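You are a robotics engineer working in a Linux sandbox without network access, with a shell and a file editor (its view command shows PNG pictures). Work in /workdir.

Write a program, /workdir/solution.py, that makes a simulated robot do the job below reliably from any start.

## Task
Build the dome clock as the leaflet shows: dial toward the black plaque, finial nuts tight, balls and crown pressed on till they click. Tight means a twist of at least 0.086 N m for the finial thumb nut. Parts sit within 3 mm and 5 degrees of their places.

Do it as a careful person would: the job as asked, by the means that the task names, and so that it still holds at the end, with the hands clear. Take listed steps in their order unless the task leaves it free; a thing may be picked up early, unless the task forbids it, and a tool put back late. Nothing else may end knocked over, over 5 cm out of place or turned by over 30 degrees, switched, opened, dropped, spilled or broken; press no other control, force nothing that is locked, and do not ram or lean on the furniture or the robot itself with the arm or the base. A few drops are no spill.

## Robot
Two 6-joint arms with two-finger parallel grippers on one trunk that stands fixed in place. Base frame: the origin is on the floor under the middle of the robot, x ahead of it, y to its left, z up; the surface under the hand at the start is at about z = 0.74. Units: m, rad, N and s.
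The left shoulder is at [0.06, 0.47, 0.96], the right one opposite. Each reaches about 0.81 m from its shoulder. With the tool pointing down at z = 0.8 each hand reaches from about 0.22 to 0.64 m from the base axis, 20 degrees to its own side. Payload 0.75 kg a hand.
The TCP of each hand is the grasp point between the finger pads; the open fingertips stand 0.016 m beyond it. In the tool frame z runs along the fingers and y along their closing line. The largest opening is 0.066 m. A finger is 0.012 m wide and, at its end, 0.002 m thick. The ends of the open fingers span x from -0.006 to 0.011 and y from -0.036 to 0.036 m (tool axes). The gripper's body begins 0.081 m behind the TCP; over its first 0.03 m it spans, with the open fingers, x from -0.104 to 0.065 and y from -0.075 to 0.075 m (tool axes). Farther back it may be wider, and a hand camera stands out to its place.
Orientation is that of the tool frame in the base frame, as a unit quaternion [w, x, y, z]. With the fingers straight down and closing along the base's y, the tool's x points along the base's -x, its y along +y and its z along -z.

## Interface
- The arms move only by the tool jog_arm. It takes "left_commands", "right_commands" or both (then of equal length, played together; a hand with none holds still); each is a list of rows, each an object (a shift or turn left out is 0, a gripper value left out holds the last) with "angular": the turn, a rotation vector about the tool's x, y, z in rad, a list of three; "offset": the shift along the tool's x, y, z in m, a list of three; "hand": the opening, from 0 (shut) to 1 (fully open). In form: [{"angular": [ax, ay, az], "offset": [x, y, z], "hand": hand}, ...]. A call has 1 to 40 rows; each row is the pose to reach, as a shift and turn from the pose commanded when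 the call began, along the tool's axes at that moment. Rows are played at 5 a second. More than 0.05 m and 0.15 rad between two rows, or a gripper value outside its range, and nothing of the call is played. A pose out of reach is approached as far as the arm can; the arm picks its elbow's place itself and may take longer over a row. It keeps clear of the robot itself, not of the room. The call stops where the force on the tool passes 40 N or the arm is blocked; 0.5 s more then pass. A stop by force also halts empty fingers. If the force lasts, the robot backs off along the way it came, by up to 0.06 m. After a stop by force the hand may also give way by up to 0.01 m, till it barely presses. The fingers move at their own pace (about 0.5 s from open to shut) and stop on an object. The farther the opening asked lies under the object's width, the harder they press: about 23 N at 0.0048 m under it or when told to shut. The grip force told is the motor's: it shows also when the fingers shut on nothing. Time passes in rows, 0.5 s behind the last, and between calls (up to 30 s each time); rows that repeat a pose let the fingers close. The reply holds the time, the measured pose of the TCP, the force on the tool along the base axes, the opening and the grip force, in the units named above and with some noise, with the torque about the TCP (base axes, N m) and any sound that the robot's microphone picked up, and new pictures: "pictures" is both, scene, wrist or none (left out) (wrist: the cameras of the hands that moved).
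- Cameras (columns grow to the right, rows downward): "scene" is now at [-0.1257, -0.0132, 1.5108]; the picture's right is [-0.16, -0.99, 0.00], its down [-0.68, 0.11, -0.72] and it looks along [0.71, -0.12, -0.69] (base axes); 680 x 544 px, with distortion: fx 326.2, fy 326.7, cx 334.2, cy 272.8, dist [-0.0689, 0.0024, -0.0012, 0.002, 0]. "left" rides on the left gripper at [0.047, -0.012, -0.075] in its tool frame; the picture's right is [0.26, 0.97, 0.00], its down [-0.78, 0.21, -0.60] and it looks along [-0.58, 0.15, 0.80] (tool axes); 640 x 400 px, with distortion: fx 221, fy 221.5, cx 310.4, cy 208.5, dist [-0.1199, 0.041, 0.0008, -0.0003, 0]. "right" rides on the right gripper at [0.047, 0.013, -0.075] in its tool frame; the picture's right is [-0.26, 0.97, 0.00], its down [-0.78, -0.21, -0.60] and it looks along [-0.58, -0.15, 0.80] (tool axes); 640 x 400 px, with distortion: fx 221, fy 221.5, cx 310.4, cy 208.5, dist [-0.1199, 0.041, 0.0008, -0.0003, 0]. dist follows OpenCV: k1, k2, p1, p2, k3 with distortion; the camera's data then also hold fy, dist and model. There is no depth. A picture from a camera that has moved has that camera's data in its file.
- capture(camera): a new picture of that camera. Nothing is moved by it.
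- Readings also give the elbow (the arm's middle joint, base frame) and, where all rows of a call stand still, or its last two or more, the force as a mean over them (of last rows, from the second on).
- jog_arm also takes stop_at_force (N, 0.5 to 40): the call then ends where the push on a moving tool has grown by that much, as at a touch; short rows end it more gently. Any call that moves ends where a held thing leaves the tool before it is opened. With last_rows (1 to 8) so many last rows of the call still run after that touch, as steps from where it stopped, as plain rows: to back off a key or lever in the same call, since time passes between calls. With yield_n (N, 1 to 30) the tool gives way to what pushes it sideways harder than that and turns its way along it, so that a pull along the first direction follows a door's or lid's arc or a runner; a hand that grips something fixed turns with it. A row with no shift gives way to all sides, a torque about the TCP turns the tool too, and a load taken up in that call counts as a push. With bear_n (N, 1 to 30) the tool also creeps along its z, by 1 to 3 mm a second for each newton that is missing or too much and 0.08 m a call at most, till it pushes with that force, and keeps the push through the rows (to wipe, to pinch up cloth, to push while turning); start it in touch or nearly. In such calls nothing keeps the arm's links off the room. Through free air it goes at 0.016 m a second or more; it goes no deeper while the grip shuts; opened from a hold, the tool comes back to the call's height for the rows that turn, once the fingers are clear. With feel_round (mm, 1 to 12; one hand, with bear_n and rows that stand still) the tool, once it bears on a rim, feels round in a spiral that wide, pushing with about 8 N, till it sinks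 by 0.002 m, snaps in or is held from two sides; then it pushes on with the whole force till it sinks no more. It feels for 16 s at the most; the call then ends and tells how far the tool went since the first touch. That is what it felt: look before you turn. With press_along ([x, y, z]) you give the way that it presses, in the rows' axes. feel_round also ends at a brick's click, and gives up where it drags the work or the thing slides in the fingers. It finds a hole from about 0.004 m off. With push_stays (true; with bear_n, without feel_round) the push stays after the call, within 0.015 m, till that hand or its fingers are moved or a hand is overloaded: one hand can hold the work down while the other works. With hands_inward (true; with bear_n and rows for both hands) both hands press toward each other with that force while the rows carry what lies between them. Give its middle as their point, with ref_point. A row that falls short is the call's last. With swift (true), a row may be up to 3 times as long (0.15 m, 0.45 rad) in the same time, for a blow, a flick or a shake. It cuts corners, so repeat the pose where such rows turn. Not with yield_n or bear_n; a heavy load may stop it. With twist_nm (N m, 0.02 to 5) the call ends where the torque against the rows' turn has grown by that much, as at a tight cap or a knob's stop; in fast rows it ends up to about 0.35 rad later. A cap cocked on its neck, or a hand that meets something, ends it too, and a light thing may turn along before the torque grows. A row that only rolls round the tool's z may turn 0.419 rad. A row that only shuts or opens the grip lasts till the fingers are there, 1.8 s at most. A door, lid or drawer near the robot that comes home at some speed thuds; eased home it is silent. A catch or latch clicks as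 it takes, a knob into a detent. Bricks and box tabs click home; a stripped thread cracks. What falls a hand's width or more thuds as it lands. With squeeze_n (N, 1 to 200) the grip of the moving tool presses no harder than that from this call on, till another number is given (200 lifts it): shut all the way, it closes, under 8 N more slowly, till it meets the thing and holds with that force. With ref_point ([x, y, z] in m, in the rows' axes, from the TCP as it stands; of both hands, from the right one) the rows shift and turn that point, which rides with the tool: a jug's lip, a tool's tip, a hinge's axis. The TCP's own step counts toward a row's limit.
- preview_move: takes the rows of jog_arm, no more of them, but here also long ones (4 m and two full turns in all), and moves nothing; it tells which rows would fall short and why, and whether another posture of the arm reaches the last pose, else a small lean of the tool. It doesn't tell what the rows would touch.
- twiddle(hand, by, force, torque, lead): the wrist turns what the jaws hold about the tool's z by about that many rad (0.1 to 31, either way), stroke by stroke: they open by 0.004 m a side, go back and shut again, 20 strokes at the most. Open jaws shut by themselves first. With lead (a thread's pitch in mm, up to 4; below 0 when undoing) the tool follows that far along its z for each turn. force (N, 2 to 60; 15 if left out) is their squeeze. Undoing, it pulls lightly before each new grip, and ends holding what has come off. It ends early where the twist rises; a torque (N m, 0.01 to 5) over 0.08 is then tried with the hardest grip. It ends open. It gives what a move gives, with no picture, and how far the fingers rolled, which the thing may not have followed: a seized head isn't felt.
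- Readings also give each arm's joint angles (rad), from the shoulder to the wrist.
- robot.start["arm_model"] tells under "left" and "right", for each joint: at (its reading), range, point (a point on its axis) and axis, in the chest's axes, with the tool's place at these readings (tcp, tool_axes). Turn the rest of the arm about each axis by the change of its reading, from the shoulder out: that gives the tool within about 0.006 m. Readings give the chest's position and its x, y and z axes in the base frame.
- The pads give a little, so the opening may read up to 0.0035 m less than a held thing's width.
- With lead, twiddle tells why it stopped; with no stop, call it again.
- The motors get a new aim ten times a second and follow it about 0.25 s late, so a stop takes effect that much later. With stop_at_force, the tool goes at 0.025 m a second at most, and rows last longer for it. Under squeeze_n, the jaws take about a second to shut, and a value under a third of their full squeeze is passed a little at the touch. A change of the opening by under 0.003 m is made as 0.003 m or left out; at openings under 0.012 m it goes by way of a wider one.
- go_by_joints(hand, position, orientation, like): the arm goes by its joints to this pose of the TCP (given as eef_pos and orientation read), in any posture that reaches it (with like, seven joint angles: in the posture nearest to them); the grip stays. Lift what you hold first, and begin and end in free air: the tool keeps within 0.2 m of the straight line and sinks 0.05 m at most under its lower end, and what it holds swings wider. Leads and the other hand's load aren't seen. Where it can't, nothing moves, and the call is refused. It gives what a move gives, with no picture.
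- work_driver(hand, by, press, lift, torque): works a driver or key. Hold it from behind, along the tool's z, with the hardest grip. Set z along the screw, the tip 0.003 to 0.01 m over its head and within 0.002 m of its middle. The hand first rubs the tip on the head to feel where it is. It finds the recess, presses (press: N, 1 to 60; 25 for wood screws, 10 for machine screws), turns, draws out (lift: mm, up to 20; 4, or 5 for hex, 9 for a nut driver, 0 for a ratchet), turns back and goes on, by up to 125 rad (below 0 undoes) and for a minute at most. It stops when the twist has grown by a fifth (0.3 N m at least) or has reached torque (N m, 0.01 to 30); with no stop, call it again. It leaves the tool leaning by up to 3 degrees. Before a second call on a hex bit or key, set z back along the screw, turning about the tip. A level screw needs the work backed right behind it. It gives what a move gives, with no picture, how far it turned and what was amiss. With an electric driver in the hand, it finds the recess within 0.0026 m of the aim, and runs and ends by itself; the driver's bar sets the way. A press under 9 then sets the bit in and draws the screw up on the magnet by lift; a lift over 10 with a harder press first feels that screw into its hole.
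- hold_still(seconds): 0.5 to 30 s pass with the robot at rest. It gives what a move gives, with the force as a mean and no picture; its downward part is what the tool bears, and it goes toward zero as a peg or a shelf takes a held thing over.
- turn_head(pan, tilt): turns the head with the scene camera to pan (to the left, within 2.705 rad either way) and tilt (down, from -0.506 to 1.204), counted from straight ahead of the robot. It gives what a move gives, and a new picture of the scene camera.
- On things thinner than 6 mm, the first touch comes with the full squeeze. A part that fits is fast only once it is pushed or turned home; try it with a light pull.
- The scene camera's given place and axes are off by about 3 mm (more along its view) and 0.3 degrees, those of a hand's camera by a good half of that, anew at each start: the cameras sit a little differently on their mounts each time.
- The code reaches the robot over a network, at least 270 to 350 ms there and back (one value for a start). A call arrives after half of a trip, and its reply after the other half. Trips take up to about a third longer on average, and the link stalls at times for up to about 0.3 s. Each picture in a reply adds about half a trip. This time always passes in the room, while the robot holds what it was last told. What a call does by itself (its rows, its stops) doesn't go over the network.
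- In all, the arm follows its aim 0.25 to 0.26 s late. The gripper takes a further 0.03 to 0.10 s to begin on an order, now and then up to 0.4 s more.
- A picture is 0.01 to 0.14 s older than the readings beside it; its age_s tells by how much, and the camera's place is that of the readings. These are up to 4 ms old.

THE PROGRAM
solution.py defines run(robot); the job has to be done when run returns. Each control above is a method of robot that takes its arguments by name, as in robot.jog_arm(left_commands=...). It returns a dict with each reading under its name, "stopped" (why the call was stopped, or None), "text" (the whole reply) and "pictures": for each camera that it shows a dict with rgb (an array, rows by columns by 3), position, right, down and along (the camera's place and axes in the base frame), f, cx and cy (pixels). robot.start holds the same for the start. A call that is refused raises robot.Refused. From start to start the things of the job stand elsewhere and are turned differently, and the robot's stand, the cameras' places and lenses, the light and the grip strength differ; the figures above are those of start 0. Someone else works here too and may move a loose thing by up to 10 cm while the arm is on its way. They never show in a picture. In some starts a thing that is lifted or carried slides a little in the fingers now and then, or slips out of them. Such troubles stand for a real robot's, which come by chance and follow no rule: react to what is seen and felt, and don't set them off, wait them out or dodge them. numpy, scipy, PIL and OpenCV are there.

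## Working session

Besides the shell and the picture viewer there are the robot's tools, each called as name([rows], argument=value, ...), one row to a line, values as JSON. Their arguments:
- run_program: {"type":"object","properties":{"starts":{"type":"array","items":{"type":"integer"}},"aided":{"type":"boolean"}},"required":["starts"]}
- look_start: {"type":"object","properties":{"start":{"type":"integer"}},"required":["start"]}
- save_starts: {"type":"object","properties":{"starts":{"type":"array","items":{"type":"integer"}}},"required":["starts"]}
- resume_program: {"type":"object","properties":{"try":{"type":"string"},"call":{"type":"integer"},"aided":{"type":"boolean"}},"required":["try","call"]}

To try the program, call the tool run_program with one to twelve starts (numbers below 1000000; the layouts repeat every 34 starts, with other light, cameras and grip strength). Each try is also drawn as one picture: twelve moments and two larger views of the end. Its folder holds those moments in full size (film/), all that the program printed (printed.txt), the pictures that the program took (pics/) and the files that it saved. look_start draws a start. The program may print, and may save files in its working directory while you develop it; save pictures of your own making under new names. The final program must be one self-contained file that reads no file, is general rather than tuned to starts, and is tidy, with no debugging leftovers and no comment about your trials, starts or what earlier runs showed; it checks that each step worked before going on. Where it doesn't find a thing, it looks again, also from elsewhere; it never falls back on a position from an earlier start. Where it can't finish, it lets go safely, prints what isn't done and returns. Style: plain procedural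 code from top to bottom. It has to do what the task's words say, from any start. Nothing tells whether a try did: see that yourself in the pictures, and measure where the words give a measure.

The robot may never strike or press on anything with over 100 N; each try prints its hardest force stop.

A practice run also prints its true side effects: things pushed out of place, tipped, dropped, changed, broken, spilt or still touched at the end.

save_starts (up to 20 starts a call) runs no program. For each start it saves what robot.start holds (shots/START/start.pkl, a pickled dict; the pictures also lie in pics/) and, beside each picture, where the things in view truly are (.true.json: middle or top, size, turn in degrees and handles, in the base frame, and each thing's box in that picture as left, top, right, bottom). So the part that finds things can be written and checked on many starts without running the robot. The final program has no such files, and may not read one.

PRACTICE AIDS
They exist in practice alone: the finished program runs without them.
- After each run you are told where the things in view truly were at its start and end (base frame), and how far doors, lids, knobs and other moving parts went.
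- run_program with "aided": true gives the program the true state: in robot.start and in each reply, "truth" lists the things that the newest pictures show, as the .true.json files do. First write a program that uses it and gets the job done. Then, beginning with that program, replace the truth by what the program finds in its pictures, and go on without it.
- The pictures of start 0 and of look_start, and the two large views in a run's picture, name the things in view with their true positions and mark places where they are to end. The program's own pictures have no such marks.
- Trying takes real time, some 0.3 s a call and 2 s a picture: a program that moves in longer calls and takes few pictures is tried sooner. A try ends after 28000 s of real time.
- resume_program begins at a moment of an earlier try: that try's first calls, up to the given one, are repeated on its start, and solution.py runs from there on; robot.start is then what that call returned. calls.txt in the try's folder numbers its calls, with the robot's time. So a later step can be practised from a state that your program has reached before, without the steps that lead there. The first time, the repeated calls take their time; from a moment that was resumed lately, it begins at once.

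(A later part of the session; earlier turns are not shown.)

```bash
cd /workdir; cat src/d_vision.py src/e_world.py
```

```text
# ---------------------------------------------------------------- pictures

COLOUR_GAIN = {camera: np.ones(3, np.float32) for camera in ERRORS}


def view_of(reply, camera):
    """A picture with its camera's data and the colour maps that the fits work on."""
    picture = reply["pictures"][camera]
    u, _, vt = np.linalg.svd(np.array([picture["right"], picture["down"], picture["along"]], float).T)
    view = {"camera": camera, "read": pose_of(picture["position"], u @ vt), "dist": np.array(picture["dist"], float),
            "focal": np.array([picture["f"], picture["fy"]]), "centre": np.array([picture["cx"], picture["cy"]])}
    rgb = picture["rgb"].astype(np.float32)
    view["covered"] = np.zeros(rgb.shape[:2], np.uint8)
    if camera != "scene":
        view["joints"] = read_joints(reply, camera)
        view["read"] = pose_of(reply[camera + "_eef_pos"], u @ vt @ MOUNT[camera][:3, :3].T)
        view["opening"] = reply[camera + "_gripper_width"]
    locate(view)
    add_colour_maps(view, rgb)
    return view


def camera_pose(view):
    camera = view["camera"]
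    if camera == "scene":
        return twisted(view["read"], ERRORS["scene"])
    return true_pose(camera, view["joints"], view["read"]) @ twisted(MOUNT[camera], ERRORS[camera][11:])


def locate(view):
    """Sets the view's camera pose, and what the fingers hide, by the present calibration."""
    view["pose"] = camera_pose(view)
    if view["camera"] != "scene":
        view["tool"] = true_pose(view["camera"], view["joints"], view["read"])
        fingers = np.zeros_like(view["covered"])
        for side in (-1, 1):
            paint(view, FINGER[side], view["tool"] @ pose_of([0, side * view["opening"] / 2, 0]), fingers)
        view["covered"] = cv2.dilate(fingers, np.ones((7, 7), np.uint8))


def add_colour_maps(view, rgb):
    """Balances the colours on the green table top, then tells brass, wood and table apart."""
    soft = cv2.GaussianBlur(rgb, (0, 0), 0.7)
    red, green, blue = soft[::4, ::4].transpose(2, 0, 1)
    felt = (green > 1.1 * red) & (green > 1.03 * blue) & (blue > 0.6 * green) & (green > 35)
    if felt.mean() > 0.08:
        gain = np.array([0.8, 1.0, 0.79]) / np.median(soft[::4, ::4][felt] / green[felt][:, None], axis=0)
        COLOUR_GAIN[view["camera"]] = np.clip(gain, 0.8, 1.25).astype(np.float32)
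    red, green, blue = (soft * COLOUR_GAIN[view["camera"]]).transpose(2, 0, 1)
    top = np.maximum(red, green)
    blueness = (blue + 3) / (top + 3)
    view["rgb"], view["blueness"] = rgb * COLOUR_GAIN[view["camera"]], blueness
    view["table"] = ((green > 1.1 * red) & (blueness > 0.62) & (blueness < 0.95)).astype(np.float32)
    view["wood"] = ((red > 1.18 * green) & (blueness > 0.42) & (blueness < 0.68) & (red > 45)).astype(np.float32)
    span = int(np.clip(0.017 * view["focal"][0] / (view["pose"][2, 3] - TABLE), 6, 40))
    woody = cv2.dilate((cv2.blur(view["wood"], (span, span)) > 0.85).astype(np.uint8), np.ones((2 * span + 3,) * 2, np.uint8))
    deep = np.clip((0.50 - blueness) / 0.1, 0, 1) * (top > 22)
    glint = (green > 150) & (red < 1.2 * green) & (red > green) & (green - blue > 50)
    warm = np.clip((red / (green + 1) - 0.96) / 0.1, 0, 1) * (blueness < 0.7) * (top > 35) * (woody == 0)
    view["brass"] = np.maximum(np.maximum(deep, warm), glint).astype(np.float32)
    white = (red > 0.95 * green) & (blueness > 0.68) & (top > 70)
    view["works"] = cv2.morphologyEx(np.maximum(view["brass"], white), cv2.MORPH_CLOSE, np.ones((3, 3)))


def pixels_of(view, points):
    """Where points of the base frame fall in the picture."""
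    local = carry(inverse(view["pose"]), points)
    depth = np.maximum(local[..., 2], 0.3 * np.hypot(local[..., 0], local[..., 1]) + 1e-6)
    x, y = local[..., 0] / depth, local[..., 1] / depth
    k1, k2, p1, p2, k3 = view["dist"]
    r2 = x * x + y * y
    capped = np.minimum(r2, 3.5)
    scale = 1 + capped * (k1 + capped * (k2 + capped * k3))
    return view["centre"] + view["focal"] * np.stack([x * scale + 2 * p1 * x * y + p2 * (r2 + 2 * x * x),
                                                      y * scale + p1 * (r2 + 2 * y * y) + 2 * p2 * x * y], -1)


def rays_of(view, pixels):
    """The directions in the base frame that pixels look along."""
    seen = (np.asarray(pixels, float) - view["centre"]) / view["focal"]
    k1, k2, p1, p2, k3 = view["dist"]
    x, y = seen[..., 0], seen[..., 1]
    for _ in range(12):
        r2 = x * x + y * y
        scale = 1 + r2 * (k1 + r2 * (k2 + r2 * k3))
        x, y = ((seen[..., 0] - 2 * p1 * x * y - p2 * (r2 + 2 * x * x)) / scale,
                (seen[..., 1] - p1 * (r2 + 2 * y * y) - 2 * p2 * x * y) / scale)
    return unit(np.stack([x, y, np.ones_like(x)], -1) @ view["pose"][:3, :3].T)


def points_at_height(view, pixels, height):
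    rays, eye = rays_of(view, pixels), view["pose"][:3, 3]
    return eye + rays * ((height - eye[2]) / np.minimum(rays[..., 2], -0.02))[..., None]


def paint(view, body, pose, canvas, origin=(0, 0), zoom=1):
    """Fills the body's silhouette into the canvas, whose top left pixel is the picture's pixel 'origin'."""
    ends, _, owner = sight_planes(body, carry(inverse(pose), view["pose"][:3, 3]))
    share = np.linspace(0, 1, 2 if body["radius"] < 0.04 else 6)[:, None]
    points = ends[:, None, 0] * (1 - share) + ends[:, None, 1] * share
    pixels = np.clip((pixels_of(view, carry(pose, points)) - origin + 0.5) * zoom - 0.5, -4000, 4000)
    for number in np.unique(owner):
        ring = pixels[owner == number].reshape(-1, 2)
        offsets = ring - ring.mean(0)
        ring = ring[np.argsort(np.arctan2(offsets[:, 1], offsets[:, 0]))]
        cv2.fillPoly(canvas, [np.round(ring * 16).astype(np.int32)], 1, shift=4)
    return canvas


def sample(image, pixels):
    pixels = np.asarray(pixels, np.float32)
    return cv2.remap(image, pixels[..., 0], pixels[..., 1], cv2.INTER_LINEAR, borderMode=cv2.BORDER_REPLICATE)


def in_picture(view, pixels, border=3):
    return ((pixels >= border) & (pixels <= np.array(view["covered"].shape[::-1]) - 1 - border)).all(-1)


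def in_sight(view, pixels, border=3):
    rows, columns = view["covered"].shape
    x, y = np.round(pixels[..., 0]).astype(int), np.round(pixels[..., 1]).astype(int)
    return in_picture(view, pixels, border) & (view["covered"][np.clip(y, 0, rows - 1), np.clip(x, 0, columns - 1)] == 0)


# ---------------------------------------------------------------- fitting a body to the edges in a picture


def edge_offsets(view, pixels, normals, stuff, reach):
    """How far out along the normals the picture's edge lies (pixels), and where one was found at all."""
    steps = np.arange(-reach - 3, reach + 3.01, 0.5)
    line = pixels[:, None] + normals[:, None] * steps[:, None]
    rgb = sample(view["rgb"], line)
    red, green = rgb[..., 0], rgb[..., 1]
    change = rgb[:, :-2] - rgb[:, 2:]
    if stuff in ("brass", "wood", "works"):
        share = ndimage.uniform_filter1d(sample(view[stuff], line), 3, axis=1)
        jump = share[:, 2:-10] - share[:, 10:-2]
        fall = change @ np.float32([1, -1, 0] if stuff == "wood" else [0.22, 0, -1])
        if stuff != "wood":
            fall = np.where(green[:, :-2] + red[:, :-2] > 1.5 * (green[:, 2:] + red[:, 2:]), np.abs(fall), fall)
        fall = fall[:, 4:-4]
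        score = (jump > 0.45) * fall[:, 1:-1] / (fall.max(1, keepdims=True).clip(4, None))
        least = 3.0
    else:
        fall = {"any": np.linalg.norm(change, axis=2) / 1.5, "dark": -change.mean(2), "pale": change[..., 2]}[stuff][:, 4:-4]
        score = np.sqrt(np.clip(fall[:, 1:-1] / fall.max(1, keepdims=True).clip(3, None), 0, 1))
        least = 3.5 if stuff == "any" else 2.0
    peak = (fall[:, 1:-1] >= fall[:, :-2]) & (fall[:, 1:-1] >= fall[:, 2:]) & (fall[:, 1:-1] > least)
    score = peak * np.minimum(score, 0.7) * (1 - 0.6 * np.abs(steps[6:-6]) / reach)
    best, rows = score.argmax(1), np.arange(len(pixels))
    before, here, after = fall[rows, best], fall[rows, best + 1], fall[rows, best + 2]
    offsets = steps[6:-6][best] + 0.25 * (after - before) / np.maximum(2 * here - before - after, 1e-3)
    found = (score[rows, best] > 0.1) & in_sight(view, pixels + normals * np.clip(offsets, -reach, reach)[:, None])
    return np.where(found, offsets, 0.0), found


def edge_terms(view, body, pose, stuff, reach):
    """Misfits along the outline (pixels), their slopes by a twist of the pose, and the count of points in sight."""
    eye = carry(inverse(pose), view["pose"][:3, 3])
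    pixel = 1 / view["focal"][0]
    size = body["radius"] / max(norm(body["middle"] - eye), 0.02) / pixel
    points, along, outward = outline(body, eye, np.clip(size / 25, 1.0, 3.0) * pixel, 1.2 * pixel)
    points, along, outward = carry(pose, points), along @ pose[:3, :3].T, outward @ pose[:3, :3].T
    pixels = pixels_of(view, points)
    seen = in_sight(view, pixels)
    if not seen.any():
        return np.zeros(0), np.zeros((0, 6)), 0, np.zeros((0, 2))
    points, along, outward, pixels = points[seen], along[seen], outward[seen], pixels[seen]
    slope = (pixels_of(view, points[:, None] + 1e-5 * np.eye(3)) - pixels[:, None]) / 1e-5
    tangent = unit(np.einsum("nk,nkj->nj", along, slope))
    normals = np.c_[tangent[:, 1], -tangent[:, 0]]
    normals *= np.sign((normals * np.einsum("nk,nkj->nj", outward, slope)).sum(1))[:, None]
    offsets, found = edge_offsets(view, pixels, normals, stuff, reach)
    push = np.einsum("nkj,nj->nk", slope, normals)
    slopes = np.c_[push, np.cross(points - pose[:3, 3], push)]
    return offsets[found], slopes[found], len(points), (pixels + normals * offsets[:, None])[found]


def edge_weights(misfits, reach):
    """Weights that discount stray edges; neighbouring points share their errors, hence the wide spread."""
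    return 1 / (1 + (misfits / max(0.6, reach / 4)) ** 2) ** 2 / max(0.7, reach / 3) ** 2


def fit(view, features, pose, spread, reaches=(6, 4, 3, 2, 2)):
    """The pose that suits the picture's edges best, starting from one that is good to 'spread' (or that covariance).

    Also tells the share of the visible outline that lies on edges, the count of such points, and the
    information and pull that the edges alone put on a twist of the pose. Blur and gloss make outlines
    look a little fatter or thinner, so that is fitted along as a seventh unknown.
    """
    first, prior = pose, np.zeros((7, 7))
    prior[:6, :6] = np.diag(1 / np.maximum(spread, 1e-6) ** 2) if np.ndim(spread) == 1 else np.linalg.inv(spread)
    prior[6, 6] = 1 / 0.35 ** 2
    for reach in reaches:
        terms = [edge_terms(view, body, pose, stuff, reach) for body, stuff in features]
        misfits, slopes = np.concatenate([t[0] for t in terms]), np.vstack([t[1] for t in terms])
        slopes = np.c_[slopes, np.ones(len(slopes))]
        step, drift = np.zeros(7), np.r_[twist_between(first, pose), 0]
        for soften in (2, 1, 1):
            weighted = slopes.T * edge_weights(misfits - slopes @ step, reach * soften) * min(1, 120 / max(len(misfits), 1))
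            step = np.linalg.solve(weighted @ slopes + prior, weighted @ misfits - prior @ drift)
        pose = twisted(pose, step[:6])
    good = int((np.abs(misfits - slopes @ step) < 1.0).sum())
    whole, pull = weighted @ slopes, weighted @ (misfits - slopes[:, :6] @ step[:6])
    by_swell = whole[:6, 6] / (whole[6, 6] + prior[6, 6])
    return {"pose": pose, "share": good / max(sum(t[2] for t in terms), 1), "count": good,
            "information": whole[:6, :6] - np.outer(by_swell, whole[6, :6]), "pull": pull[:6] - by_swell * pull[6]}


def good_fit(view, features, pose, spread, least, reaches=(6, 4, 3, 2, 2)):
    """The fit, if more than the 'least' share of the outline bears it out, else None.

    Brass mirrors what is round it, so at need edges of any colour will do, but more of them are asked for.
    """
    for edges, share in ((features, least), ([(body, "any") for body, _ in features], 0.67)):
        found = fit(view, edges, pose, spread, reaches)
        if found["share"] > share and found["count"] >= 12:
            return found
    return None


def match(view, body, stuff, pose, within):
    """Shifts the body level by up to 'within' (m) to where its silhouette best covers the stuff: score and pose."""
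    middle = carry(pose, body["middle"])
    centre = pixels_of(view, middle)
    slope = (pixels_of(view, middle + 1e-3 * np.eye(3)) - centre) / 1e-3
    scale = np.linalg.norm(slope, axis=1).max()
    if not in_picture(view, centre, -0.4 * body["radius"] * scale):
        return -1.0, pose
    zoom = min(1.0, 24 / (body["radius"] * scale))
    half, slack = int(1.5 * body["radius"] * scale * zoom) + 4, int(within * scale * zoom) + 1
    origin = centre - half / zoom + 0.5 / zoom - 0.5
    inner = paint(view, body, pose, np.zeros((2 * half, 2 * half), np.uint8), origin, zoom)
    width = 2 * int(np.clip(0.25 * body["radius"] * scale * zoom, 2, 6)) + 1
    ring = cv2.dilate(inner, cv2.getStructuringElement(cv2.MORPH_ELLIPSE, (width, width))) - inner
    steps = (np.arange(2 * (half + slack)) - slack + 0.5) / zoom - 0.5
    pixels = origin + np.stack(np.meshgrid(steps, steps), -1)
    visible = in_sight(view, pixels, 0).astype(np.float32)
    shown = sample(view[stuff], pixels) * visible
    hit, area, spill, rim = [cv2.matchTemplate(image, shape.astype(np.float32), cv2.TM_CCORR)
                             for shape in (inner, ring) for image in (shown, visible)]
    score = hit / np.maximum(area, 0.55 * inner.sum() + 1) - spill / np.maximum(rim, 0.3 * ring.sum() + 1)
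    row, column = np.unravel_index(score.argmax(), score.shape)
    shift = np.linalg.solve(slope[:2] @ slope[:2].T + (0.1 * scale) ** 2 * np.eye(2),
                            slope[:2] @ (np.array([column, row]) - slack) / zoom)
    return float(score.max()), shifted(pose, [*shift, 0])


# ---------------------------------------------------------------- what is where, and the calibration

# Things by name. Each is "loose" on the table, "built" onto a host, "watched" (built, and measured anew), or in a hand.
THINGS = {}
LOST = {}  # where the things that are missing were last
STAYS = []  # each time a thing rested somewhere: its pose, the guess before, and its sightings
DOUBT = {"errors": None}
VIEW_NOISE = np.diag([0.00025] * 3 + [0.001] * 3) ** 2


def kind_named(name):
    return name.split()[0]


def known(name):
    if name not in THINGS:
        raise RuntimeError("the %s is not to be found" % kind_named(name))
    return THINGS[name]


def doubt_of(shift, turn=0.002, tilt=0.002, height=0.0003):
    return np.array([shift, shift, height, tilt, tilt, turn])


def put(name, pose, spread):
    """Notes that a thing has come to rest at about this pose."""
    stay = {"pose": pose, "guess": pose, "prior": np.diag(1 / np.square(spread)), "sightings": []}
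    STAYS.append(stay)
    thing = THINGS.setdefault(name, {"name": name, "kind": kind_named(name)})
    thing.update(stay=stay, where="loose", features=KINDS[thing["kind"]]["features"])
    return thing


def lose(thing):
    """Notes that a thing is no longer where it was; what has left a hand is taken to lie below it."""
    if thing["name"] in THINGS:
        pose = place_of(thing)
        LOST[thing["name"]] = pose if thing["where"] == "loose" else pose_of([*pose[:2, 3], TABLE])
        del THINGS[thing["name"]]


def put_disc(pose, shift):
    """Notes that the base has moved with all that is on it; only its round disc is fitted till its turn is found again."""
    for thing in THINGS.values():
        if thing["where"] == "watched":
            fasten(thing, "base", place_of(thing))
    put("base", pose, doubt_of(shift))["features"] = KINDS["base"]["features"][:1]


def turn_known():
    return len(THINGS["base"]["features"]) > 1


def place_of(thing):
    if thing["where"] in HANDS:
        return tool_now(thing["where"]) @ thing["in_hand"]
    if thing["where"] == "built":
        return place_of(THINGS[thing["host"]]) @ thing["mount"]
    return thing["stay"]["pose"]


def middle_of(thing):
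    return carry(place_of(thing), outer_body(thing["kind"])["middle"])


def fasten(thing, host, pose):
    thing.update(where="built", host=host, mount=inverse(place_of(THINGS[host])) @ pose)


def built(kind):
    return [thing for thing in THINGS.values() if thing["kind"] == kind and thing["where"] in ("built", "watched")]


def riders(name):
    return [thing for thing in THINGS.values() if thing["where"] == "built" and thing["host"] == name]


def watch(name, spread):
    """Starts to measure the base, or a part on it with what that carries, anew."""
    thing = put(name, place_of(THINGS[name]), spread)
    if name != "base":
        pieces = [carry(rider["mount"], piece) for rider in riders(name) for piece in outer_body(rider["kind"])["corners"]]
        body = body_of(*outer_body(thing["kind"])["corners"], *pieces)
        thing.update(where="watched", features=[(body, "any")] + thing["features"][1:])
    return thing


def error_slopes(view, point):
    """How a pose at this point, fixed to the view's camera, moves with each of the calibration's unknowns."""
    camera, eye = view["camera"], camera_pose(view)[:3, 3]

    def turns(axes, origins):
        return np.c_[np.cross(axes, point - origins), axes]

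    def shifts(axes):
        return np.c_[axes, np.zeros((3, 3))]

    if camera == "scene":
        rows, first = [shifts(np.eye(3)), turns(np.eye(3), eye)], 2 * len(ARM_SPREAD)
    else:
        tool, origins, axes = links(camera, view["joints"] + ERRORS[camera][:6])
        rows = [turns(axes, origins), shifts(np.eye(3)), turns(np.eye(3)[:2], SHOULDER[camera]),
                shifts(tool[:3, :3].T), turns(tool[:3, :3].T, eye)]
        first = HANDS.index(camera) * len(ARM_SPREAD)
    rows = np.vstack(rows)
    slopes = np.zeros((6, 2 * len(ARM_SPREAD) + 6))
    slopes[:, first:first + len(rows)] = rows.T
    return slopes


def add_sighting(thing, view, found):
    soften = np.linalg.inv(np.eye(6) + found["information"] @ VIEW_NOISE * (9 if view["camera"] == "scene" else 1))
    sighting = {key: view.get(key) for key in ("camera", "joints", "read")}
    sighting.update(relative=inverse(view["pose"]) @ found["pose"], information=soften @ found["information"],
                    pull=soften @ found["pull"])
    thing["stay"]["sightings"].append(sighting)


def stay_terms(stay):
    """The normal equations of a stay's sightings; the unknowns are a twist of its pose, then the calibration."""
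    count = 6 + 2 * len(ARM_SPREAD) + 6
    normal, pull = np.zeros((count, count)), np.zeros(count)
    normal[:6, :6], pull[:6] = stay["prior"], stay["prior"] @ twist_between(stay["pose"], stay["guess"])
    for sighting in stay["sightings"]:
        seen = camera_pose(sighting) @ sighting["relative"]
        off = twist_between(seen, stay["pose"])
        slopes = np.c_[np.eye(6), -error_slopes(sighting, seen[:3, 3])]
        strain = sighting["pull"] - sighting["information"] @ off
        weight = 1.0
        if sighting.get("tried"):
            weight = 1 / (1 + strain @ np.linalg.solve(sighting["information"] + np.diag([1e4] * 3 + [10] * 3), strain) / 30)
        sighting["tried"] = True
        normal += weight * slopes.T @ sighting["information"] @ slopes
        pull += weight * slopes.T @ strain
    return normal, pull


def calibrate(rounds=2):
    """Fits the arms' and cameras' errors and all resting poses to all sightings so far."""
    spread = np.concatenate(list(ERROR_SPREAD.values()))
    current = [thing["stay"] for thing in THINGS.values()]
    STAYS[:] = [stay for stay in STAYS if len(stay["sightings"]) > 1 or any(stay is other for other in current)]
    for _ in range(rounds):
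        errors = np.concatenate(list(ERRORS.values()))
        normal, pull = np.diag(1 / spread ** 2), -errors / spread ** 2
        for stay in STAYS:
            own, own_pull = stay_terms(stay)
            stay["doubt"] = np.linalg.inv(own[:6, :6])
            stay["follows"], stay["step"] = -stay["doubt"] @ own[:6, 6:], stay["doubt"] @ own_pull[:6]
            normal += own[6:, 6:] + own[6:, :6] @ stay["follows"]
            pull += own_pull[6:] - own[6:, :6] @ stay["step"]
        DOUBT["errors"] = np.linalg.inv(normal)
        step = DOUBT["errors"] @ pull
        for name, part in zip(ERRORS, np.split(errors + step, [len(ARM_SPREAD), 2 * len(ARM_SPREAD)])):
            ERRORS[name] = part
        for stay in STAYS:
            stay["pose"] = twisted(stay["pose"], stay["step"] + stay["follows"] @ step)


def doubt_in_view(thing, view):
    """The covariance of the thing's pose as this view's camera would see it."""
    stay = thing["stay"]
    if "doubt" not in stay:
        calibrate(1)
    slopes = stay["follows"] - error_slopes(view, stay["pose"][:3, 3])
    return stay["doubt"] + slopes @ DOUBT["errors"] @ slopes.T + 4 * VIEW_NOISE


def without_others(view, name=None, glass=False):
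    """The view with the other brass things counted as covered; for a part on the base, only what the hands hold.

    With 'glass', the dome's glass and the leaflet cover what is behind them too.
    """
    others, watched = np.zeros_like(view["covered"]), name in THINGS and THINGS[name]["where"] == "watched"
    bodies = [(ROOM["stand"], np.eye(4))] if glass and ROOM["stand"] else []
    for thing in THINGS.values():
        if thing["name"] != name and thing["kind"] not in FIXTURES and (thing["where"] in HANDS or not watched):
            pose = view["tool"] @ thing["in_hand"] if thing["where"] == view["camera"] else place_of(thing)
            bodies.append((KINDS[thing["kind"]]["solid"] if glass else outer_body(thing["kind"]), pose))
    for body, pose in bodies:
        middle = carry(inverse(view["pose"]) @ pose, body["middle"])
        if middle[2] > 0.3 * norm(middle):
            paint(view, body, pose, others)
    return dict(view, covered=view["covered"] | cv2.dilate(others, np.ones((5, 5), np.uint8)))


def pixel_doubt(view, point, covariance):
    """How many pixels a point with this covariance may be off."""
    slope = (pixels_of(view, point + 1e-4 * np.eye(3)) - pixels_of(view, point)) / 1e-4
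    return float(np.sqrt(np.linalg.eigvalsh(slope.T @ covariance @ slope)[-1]))


def measure(thing, view):
    """Fits a resting thing in the view, by its silhouette first where its place is in doubt. None if it doesn't show well."""
    pose, (body, stuff) = thing["stay"]["pose"], thing["features"][0]
    middle = carry(inverse(view["pose"]) @ pose, body["middle"])
    if middle[2] < 0.45 * norm(middle):
        return None
    covariance, view = doubt_in_view(thing, view), without_others(view, thing["name"])
    doubt = pixel_doubt(view, pose[:3, 3], covariance[:3, :3])
    if doubt > 1.5 and stuff != "any":
        score, moved = match(view, body, stuff, pose, 3 * np.sqrt(np.trace(covariance[:3, :3])))
        if score > 0.45:
            pose = moved
        elif np.trace(covariance[:3, :3]) > 0.003 ** 2:
            return None
    size = body["radius"] / norm(middle) * view["focal"][0]
    reaches = [reach for reach in (12, 8, 5, 3) if reach < max(3.5, min(size / 3.5, 3 * doubt + 3))]
    return good_fit(view, thing["features"], pose, covariance, 0.6 if stuff == "any" else 0.45, reaches + [2, 2])


def notice(view, names=None):
    """Adds a sighting for each resting thing that shows where it is expected, the large ones first."""
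    seen = []
    locate(view)
    for thing in sorted(THINGS.values(), key=lambda thing: -outer_body(thing["kind"])["radius"]):
        if thing["where"] in ("loose", "watched") and (names is None or thing["name"] in names):
            found = measure(thing, view)
            if found:
                add_sighting(thing, view, found)
                seen.append(thing["name"])
                if len(seen) == 1 and norm(twist_between(thing["stay"]["pose"], found["pose"])[:3]) > 0.002:
                    calibrate()
                    locate(view)
    calibrate()
    locate(view)
    return seen


def votes(views, points, stuff="brass"):
    """For each point, how many of the views show the stuff there, and how many show the point at all."""
    shown = seen = 0
    for view in views:
        pixels = pixels_of(view, points)
        sight = in_sight(view, pixels)
        shown, seen = shown + sample(view[stuff], pixels) * sight, seen + sight
    return shown, seen


def gone(thing, view):
    """True if the view has a clear, sharp sight of the thing's place, and hardly any of it is there."""
    body, stuff = thing["features"][0]
    points = carry(place_of(thing), np.vstack([(corners + corners.mean(0)) / 2 for corners in body["corners"]]))
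    if norm(middle_of(thing) - view["pose"][:3, 3]) > (1.3 if view["camera"] == "scene" else 0.3):
        return False
    shown, seen = votes([without_others(view, thing["name"], glass=True)], points[None], stuff)
    return seen.mean() > 0.8 and shown.sum() < 0.15 * seen.sum()
```

```bash
cd /workdir; cat src/f_motion.py src/g_planning.py
```

```text
# ---------------------------------------------------------------- moving the soft arms

NOW = {"robot": None, "reply": None, "part": {}}  # the last reply, and the part that is being put on
WIDEST = 0.066
TOUCH = 3.5
WRIST_DRAG = 0.06  # about the twist that is read while the wrist rolls unhindered
STIFFNESS = np.array([100.0, 300.0, 280.0, 100.0, 90.0, 10.0])
# For each arm: the commanded pose, what is added to the joints' lead, where each joint stands in its friction
# band (-1 to 1), the point of the tool that is to be placed exactly, and the push that is read in free air.
ARMS = {hand: {"aim": None, "trim": np.zeros(6), "way": np.zeros(6), "point": np.zeros(3), "idle": 0.0} for hand in HANDS}


def order(control, **arguments):
    reply = NOW["reply"] = getattr(NOW["robot"], control)(**arguments)
    if any(sound in str(reply.get("heard")) for sound in ("snap", "click")):
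        NOW["part"]["clicked"] = True
    for thing in filter(None, map(held_by, HANDS)):
        if abs(width_now(thing["where"]) - thing["width"]) > 0.0045:
            ARMS[thing["where"]]["aim"] = read_pose(reply, thing["where"])
            lose(thing)
            raise RuntimeError("the %s slipped from the fingers" % thing["kind"])
    return reply


def tool_now(hand):
    return true_pose(hand, read_joints(NOW["reply"], hand), read_pose(NOW["reply"], hand))


def joints_now(hand):
    q = read_joints(NOW["reply"], hand)
    fine = true_joints(hand, tool_now(hand), q)
    return q if fine is None or np.abs(fine - q).max() > 0.02 else fine


def width_now(hand):
    return NOW["reply"][hand + "_gripper_width"]


def held_by(hand):
    return next((thing for thing in THINGS.values() if thing["where"] == hand), None)


def load_of(hand):
    thing = held_by(hand)
    return thing and (thing["kind"], thing["in_hand"])


def bands(hand, q):
    """The joints sag and stick: the middle and half width of the lead that the command has over them."""
    tool, origins, _ = links(hand, q)
    elbow, out = [norm((point - SHOULDER[hand])[:2]) for point in (origins[2], carry(tool, [0, 0, -0.1]))]
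    middle = np.array([0, 0.0035 - 0.05 * out, 0.03 * (elbow - out), 0, 0, 0]) + ARMS[hand]["trim"]
    return middle, np.array([0.005, 0.002 + 0.5 * np.clip(-middle[1], 0, 0.05), 0.0065, 0.0015, 0.0015, 0.004])


def command_for(hand, q):
    middle, half = bands(hand, q)
    return q + middle + half * ARMS[hand]["way"]


def play(hand, aims, opening=None, **options):
    """Sends poses to command as rows, with more between them where they lie far apart."""
    arm, rows = ARMS[hand], []
    for aim in aims:
        last = rows[-1] if rows else arm["aim"]
        twist = twist_between(last, aim)
        count = int(max(norm(twist[:3]) / 0.045, norm(twist[3:]) / 0.14)) + 1
        rows += [between(last, aim, k / count) for k in range(1, count + 1)]
    while rows:
        steps = [inverse(arm["aim"]) @ row for row in rows[:40]]
        count = next((k for k, step in enumerate(steps) if norm(vector_of(step[:3, :3])) > 2.5), len(steps))
        commands = [{"offset": step[:3, 3].tolist(), "angular": vector_of(step[:3, :3]).tolist()} for step in steps[:count]]
        if opening is not None:
            commands[0]["hand"] = float(np.clip(opening / WIDEST, 0, 1))
        more = options if count == len(rows) else dict(options, pictures="none")
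        reply = order("jog_arm", **{hand + "_commands": commands, "pictures": "none", **more})
        arm["aim"], rows = rows[count - 1], rows[count:]
        if reply["stopped"] or "commanded pose is now" in reply["text"]:
            arm["aim"] = read_pose(reply, hand)
            return False
        if "robot's body" in reply["text"]:
            arm["aim"] = read_pose(reply, hand)
            ROOM["barred"].append((hand, tool_now(hand)))
            raise RuntimeError("the robot's body is in the way of the %s arm" % hand)
    return True


def set_opening(hand, opening, **options):
    play(hand, [ARMS[hand]["aim"]] * 2, opening, **options)


def picture(hand):
    play(hand, [ARMS[hand]["aim"]], pictures="wrist")
    return view_of(NOW["reply"], hand)


def miss(hand, goal):
    """How far the tool's chosen point is from where the goal has it."""
    return carry(goal, ARMS[hand]["point"]) - carry(tool_now(hand), ARMS[hand]["point"])


def steadied(hand, goal):
    """The tool's pose and joints now, with a slight wobble of the wrist from the goal's orientation left out."""
    pose, q = tool_now(hand), joints_now(hand)
    if norm(twist_between(pose, goal)[3:]) < 0.012:
        calm = shifted(goal, -miss(hand, goal))
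        calm_q = true_joints(hand, calm, q)
        if calm_q is not None:
            return calm, calm_q
    return pose, q


def slide(hand, goal, pace=0.02, learn=True, **options):
    """One straight move to the goal; what it falls short by is added to later moves."""
    arm, aims = ARMS[hand], []
    start, first = steadied(hand, goal)
    twist, q = twist_between(start, goal), first
    count = int(max(norm(twist[:3]) / pace, norm(twist[3:]) / (4 * pace))) + 1
    for k in range(1, count + 1):
        before, q = q, true_joints(hand, between(start, goal, k / count), q)
        if q is None:
            raise RuntimeError("a straight move leaves the reach of the %s arm" % hand)
        rate = (q - before) * count
        arm["way"] = arm["way"] + (np.sign(rate) - arm["way"]) * np.interp(np.abs(rate), [0.0005, 0.0015, 0.008], [0, 0.7, 1])
        command = command_for(hand, q)
        aims.append(tool_at(hand, command))
    done = play(hand, aims + aims[-1:], **options)
    if done and learn:
        q = steadied(hand, goal)[1]
        middle, half = bands(hand, q)
        moved = (q - first) * np.sign(rate) > 0.0025
        arm["way"] = np.where(moved, np.sign(rate), np.clip((command - q - middle) / half, -1, 1))
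        arm["trim"] = np.clip(arm["trim"] + 0.8 * np.clip(command - command_for(hand, q), -0.02, 0.02), -0.08, 0.08)
        arm["idle"] = NOW["reply"][hand + "_wrist_force"][2]
    return done


def push_now(hand):
    return NOW["reply"][hand + "_wrist_force"][2] - ARMS[hand]["idle"]


def nudge(hand, shift):
    """Lets the wrist, which sticks least, shift the tool's chosen point in all later moves."""
    tool, origins, axes = links(hand, joints_now(hand))
    lever = carry(tool, ARMS[hand]["point"]) - origins[3]
    slopes = np.r_[np.cross(axes[3:], lever).T[:2], [0.1 * axes[3:] @ UP]]
    ARMS[hand]["trim"][3:] += np.linalg.solve(slopes.T @ slopes + 0.02 ** 2 * np.eye(3), slopes.T @ np.r_[shift[:2], 0])


def sink(hand, goal):
    """A step down on which no big joint turns back. False if the tool then bears on something."""
    q = true_joints(hand, goal, joints_now(hand))
    if q is None:
        raise RuntimeError("the %s arm can't go down there" % hand)
    ARMS[hand]["way"][1] = 1.0
    aim = tool_at(hand, command_for(hand, q))
    count = int(norm(aim[:3, 3] - ARMS[hand]["aim"][:3, 3]) / 0.006) + 1
    done = play(hand, [between(ARMS[hand]["aim"], aim, k / count) for k in range(1, count + 1)] + [aim])
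    return done and push_now(hand) < TOUCH


def rest(hand, shift=(0, 0), down=0.3, **options):
    """Commands the big joints to stick where they are, and the wrist to shift the tool's chosen point."""
    arm = ARMS[hand]
    arm["trim"][3:], arm["way"] = 0, np.array([0, down, 0, 0, 0, 0])
    nudge(hand, shift)
    return play(hand, [tool_at(hand, command_for(hand, joints_now(hand)))] * 2, **options)


def roll(hand, angle, step=0.4, **options):
    """Turns the tool about its own z. False if that was stopped."""
    count = int(abs(angle) / step) + 1
    rows = [{"angular": [0.0, 0.0, angle * k / count]} for k in range(1, count + 1)]
    reply = order("jog_arm", **{hand + "_commands": rows}, pictures="none", **options)
    ARMS[hand]["aim"] = read_pose(reply, hand) if reply["stopped"] else spun(ARMS[hand]["aim"], angle)
    return not reply["stopped"]


def press(hand, goal, force, **options):
    """Holds the tool's chosen point over the goal's, at the height it has, and pushes straight down with the force."""
    arm = ARMS[hand]
    q = true_joints(hand, shifted(goal, -miss(hand, goal)[2] * UP), joints_now(hand))
    if q is None:
        raise RuntimeError("the %s arm can't press there" % hand)
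    tool, origins, axes = links(hand, q)
    arm["way"] = np.array([0, 1.0, 0, 0, 0, 0])
    torque = np.cross(axes, carry(tool, arm["point"]) - origins) @ (-force * UP)
    return play(hand, [tool_at(hand, command_for(hand, q) + torque / STIFFNESS)] * 3, **options)


def swing(hand, q):
    """Goes by the joints to these angles; where that is refused, along the same way in rows."""
    arm, here = ARMS[hand], joints_now(hand)
    arm.update(trim=np.zeros(6), way=np.sign(q - here))
    aim = tool_at(hand, command_for(hand, q))
    x, y, z, w = Rotation.from_matrix(aim[:3, :3]).as_quat().tolist()
    try:
        reply = order("go_by_joints", hand=hand, position=aim[:3, 3].tolist(), orientation=[w, x, y, z],
                      like=np.insert(q, 2, 0.0).tolist())
    except NOW["robot"].Refused:
        stops = np.linspace(here, q, int(np.abs(q - here).max() / 0.09) + 2)[1:]
        return play(hand, [tool_at(hand, command_for(hand, stop)) for stop in stops] + [aim])
    arm["aim"] = read_pose(reply, hand) if reply["stopped"] else aim
    return not reply["stopped"]


# ---------------------------------------------------------------- clearance, postures and ways

ROOM = {
    "table": None,  # spots on the table within reach
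    "inside": None,  # how far inside the table's edges they lie
    "sought": None,  # spots where parts are sought; the robot's stand hides the nearest of them from the head
    "shown": None,  # the pixels of the head's picture that show the table
    "leaflet": np.zeros((0, 3)),  # points on and round the leaflet
    "stand": None,  # the leaflet as a body
    "reserved": np.zeros((0, 3)),  # points where nothing is to be set down
    "coming": np.zeros((0, 3)),  # points that the clock is going to take up
    "barred": [],  # hands and tool poses at which the robot's own body was in the way
}
PARKED = np.array([0.1, -0.75, 2.0, 0.0, 1.75, 0.0])
FLIP = pose_of(rot=np.diag([-1.0, 1.0, -1.0]))


def own_body_points():
    a, z = np.meshgrid(np.arange(0, 6.28, 0.15), np.arange(0.83, 1.03, 0.02))
    radius = np.where(z < 0.92, 0.115, 0.075)
    column = np.c_[(radius * np.cos(a)).ravel(), (radius * np.sin(a)).ravel(), z.ravel()]
    x, y = np.meshgrid(np.arange(0.03, 0.171, 0.02), np.arange(-0.7, 0.7, 0.02))
    plate = np.c_[x.ravel(), y.ravel(), np.full(x.size, 0.855)]
    return np.vstack([plate, plate[x.ravel() > 0.16] - 0.03 * UP, plate[x.ravel() > 0.16] - 0.06 * UP]
                     + [column + SHOULDER[hand] * [1, 1, 0] for hand in HANDS])


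OWN_BODY = own_body_points()


def obstacles(but=(), extra=()):
    """Points on everything that stands about, but for the named things; a row each for x, y and z."""
    clouds = [carry(place_of(thing), KINDS[thing["kind"]]["skin"]) for thing in THINGS.values()
              if thing["name"] not in but and thing["where"] not in HANDS]
    clouds += [carry(pose, KINDS[kind_named(name)]["skin"]) for name, pose in LOST.items() if name not in THINGS]
    return np.vstack(clouds + [ROOM["leaflet"], ROOM["coming"], OWN_BODY] + list(extra)).T.copy()


def boxed(cloud, low, high):
    return cloud.compress(((cloud > low[:, None]) & (cloud < high[:, None])).all(0), axis=1)


def seen_from(pose, cloud):
    return pose[:3, :3].T @ (cloud - pose[:3, 3:])


def block_distance(block, cloud, limit):
    cloud = boxed(cloud, block["low"] - limit, block["high"] + limit)
    return float((block["planes"][:, :3] @ cloud + block["planes"][:, 3:]).max(0).min(initial=limit))


def height_of(block, pose):
    """How high the block's lowest corner is above the table."""
    return (block["corners"] @ pose[2, :3]).min() + pose[2, 3] - TABLE


def clearance(hand, q, opening, cloud, load=None, limit=0.02):
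    """The least room (m) that fingers, hand, forearm and a load (kind, pose in the hand) have at these joint angles.

    The table counts as an obstacle for all but the fingertips and the load, which only must not enter it.
    """
    tool, origins, _ = links(hand, q + ERRORS[hand][:6])
    tool, rooms = shoulder_error(hand) @ tool, [limit]
    corners = carry(tool, HAND_BOX)
    local = seen_from(tool, boxed(cloud, corners.min(0) - limit, corners.max(0) + limit))
    for block in PALM:
        rooms += [block_distance(block, local, limit + 0.002) - 0.002, height_of(block, tool) - 0.001]
    for side in (-1, 1):
        finger = pose_of([0, side * opening / 2, 0])
        for block in FINGER_BLOCKS[side]:
            low = height_of(block, tool @ finger) - 0.0008
            rooms += [block_distance(block, local - finger[:3, 3:], limit), limit if low > 0 else low]
    if load:
        hull, pose = KINDS[load[0]]["hull"], tool @ load[1]
        corners = carry(pose, hull["corners"])
        local = seen_from(pose, boxed(cloud, corners.min(0) - limit, corners.max(0) + limit))
        rooms += [block_distance(hull, local, limit), height_of(hull, pose) + 0.005]
    elbow, wrist = origins[2], origins[3]
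    tall = boxed(cloud, np.minimum(elbow, wrist) - 0.08, np.maximum(elbow, wrist) + 0.08).T - elbow
    share = np.clip(tall @ (wrist - elbow) / FOREARM ** 2, 0, 1)
    return min(*rooms, np.linalg.norm(tall - share[:, None] * (wrist - elbow), axis=1).min(initial=1.0) - 0.05)


def strain(q):
    """How awkward a posture is: near a stop, stretched out, or with a straight wrist (1 is a lot)."""
    if q is None or (q < JOINT_LOW + 0.1).any() or (q > JOINT_HIGH - 0.1).any() or q[2] < 0.5 or abs(q[3]) > 2.0:
        return np.inf
    return (max(0.0, 0.95 - q[2]) / 0.45) ** 2 + (max(0.0, 0.45 - abs(q[4])) / 0.25) ** 2 + 0.15 * q[3] ** 2 + 0.01 * q[5] ** 2


def joints_along(hand, poses, near=None):
    """Joint angles for the poses in turn, in one posture, or None where that can't be."""
    path = []
    for pose in poses:
        q = true_joints(hand, pose, path[-1] if path else near)
        if strain(q) == np.inf or (path and np.abs(q - path[-1]).max() > 0.9):
            return None
        path.append(q)
    return path


def way_room(hand, stops, opening, cloud, load, enough):
    """The least room along a way by the joints; close to its ends less is asked for."""
    least = np.inf
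    ends = [true_tool(hand, stops[k])[:3, 3] for k in (0, -1)]
    for a, b in zip(stops, stops[1:]):
        count = int(np.abs((b - a) * [1, 1, 1, 0.4, 0.5, 0.3]).max() / 0.035) + 2
        for q in np.linspace(a, b, count)[1:]:
            away = min(norm(true_tool(hand, q)[:3, 3] - end) for end in ends)
            wanted = min(0.03, 0.002 + 0.3 * away)
            least = min(least, clearance(hand, q, opening, cloud, load, 0.031) - wanted)
            if least < enough:
                return least
    return least


def ways_between(hand, here, goal):
    """Ways by the joints: the direct one, ways that keep the tool's lean over higher stops, and ways that lean the arm back."""
    yield [here, goal]
    ends = true_tool(hand, here), true_tool(hand, goal)
    for lift in (0.0, 0.05, 0.12):
        for share in (0.0, 0.2, 0.4):
            tops = [between(*ends, part) for part in (share, 1 - share)]
            tops = [shifted(top, (max(end[2, 3] for end in ends) + lift - top[2, 3]) * UP) for top in tops]
            stops = [true_joints(hand, top, near) for top, near in zip(tops, (here, goal))]
            if all(strain(q) < np.inf and np.abs(q - near).max() < 1.5 for q, near in zip(stops, (here, goal))):
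                yield [here] + stops + [goal]
    for lean in (0.15, 0.3, 0.5, 0.8):
        for tuck in (0, -0.6, 0.6):
            up = lean * np.array([0, -1.0, tuck, 0, -min(tuck, 0), 0])
            for stops in ([(here + goal) / 2 + up], [here + up, goal + up]):
                yield [here] + [np.clip(q, JOINT_LOW + [0.05, 0.05, 0.4, 0.05, 0.05, 0.05], JOINT_HIGH - 0.05) for q in stops] + [goal]


def best_way(hand, goal):
    cloud, best = obstacles(), (-np.inf, None)
    for stops in ways_between(hand, joints_now(hand), goal):
        room = way_room(hand, stops, width_now(hand), cloud, load_of(hand), best[0])
        best = max(best, (room, stops), key=lambda way: way[0])
        if room >= 0:
            break
    if best[0] < -0.015:
        raise RuntimeError("the %s arm has no clear way" % hand)
    return best[1]


def parked(hand):
    return np.abs(joints_now(hand) - PARKED).max() < 0.15


def travel(hand, goal):
    """Takes the arm to these joint angles by a way that keeps clear of things; the other arm gets out of the way."""
    other = HANDS[1 - HANDS.index(hand)]
    if goal is not PARKED and not parked(other):
        travel(other, PARKED)
    for _ in range(3):
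        for q in best_way(hand, goal)[1:]:
            if np.abs(q - joints_now(hand)).max() > 0.02 and not swing(hand, q):
                raise RuntimeError("the %s arm was stopped on its way" % hand)
            if np.abs(q - joints_now(hand)).max() > 0.4:
                break
        else:
            return
    raise RuntimeError("the %s arm doesn't take the posture asked for" % hand)
```

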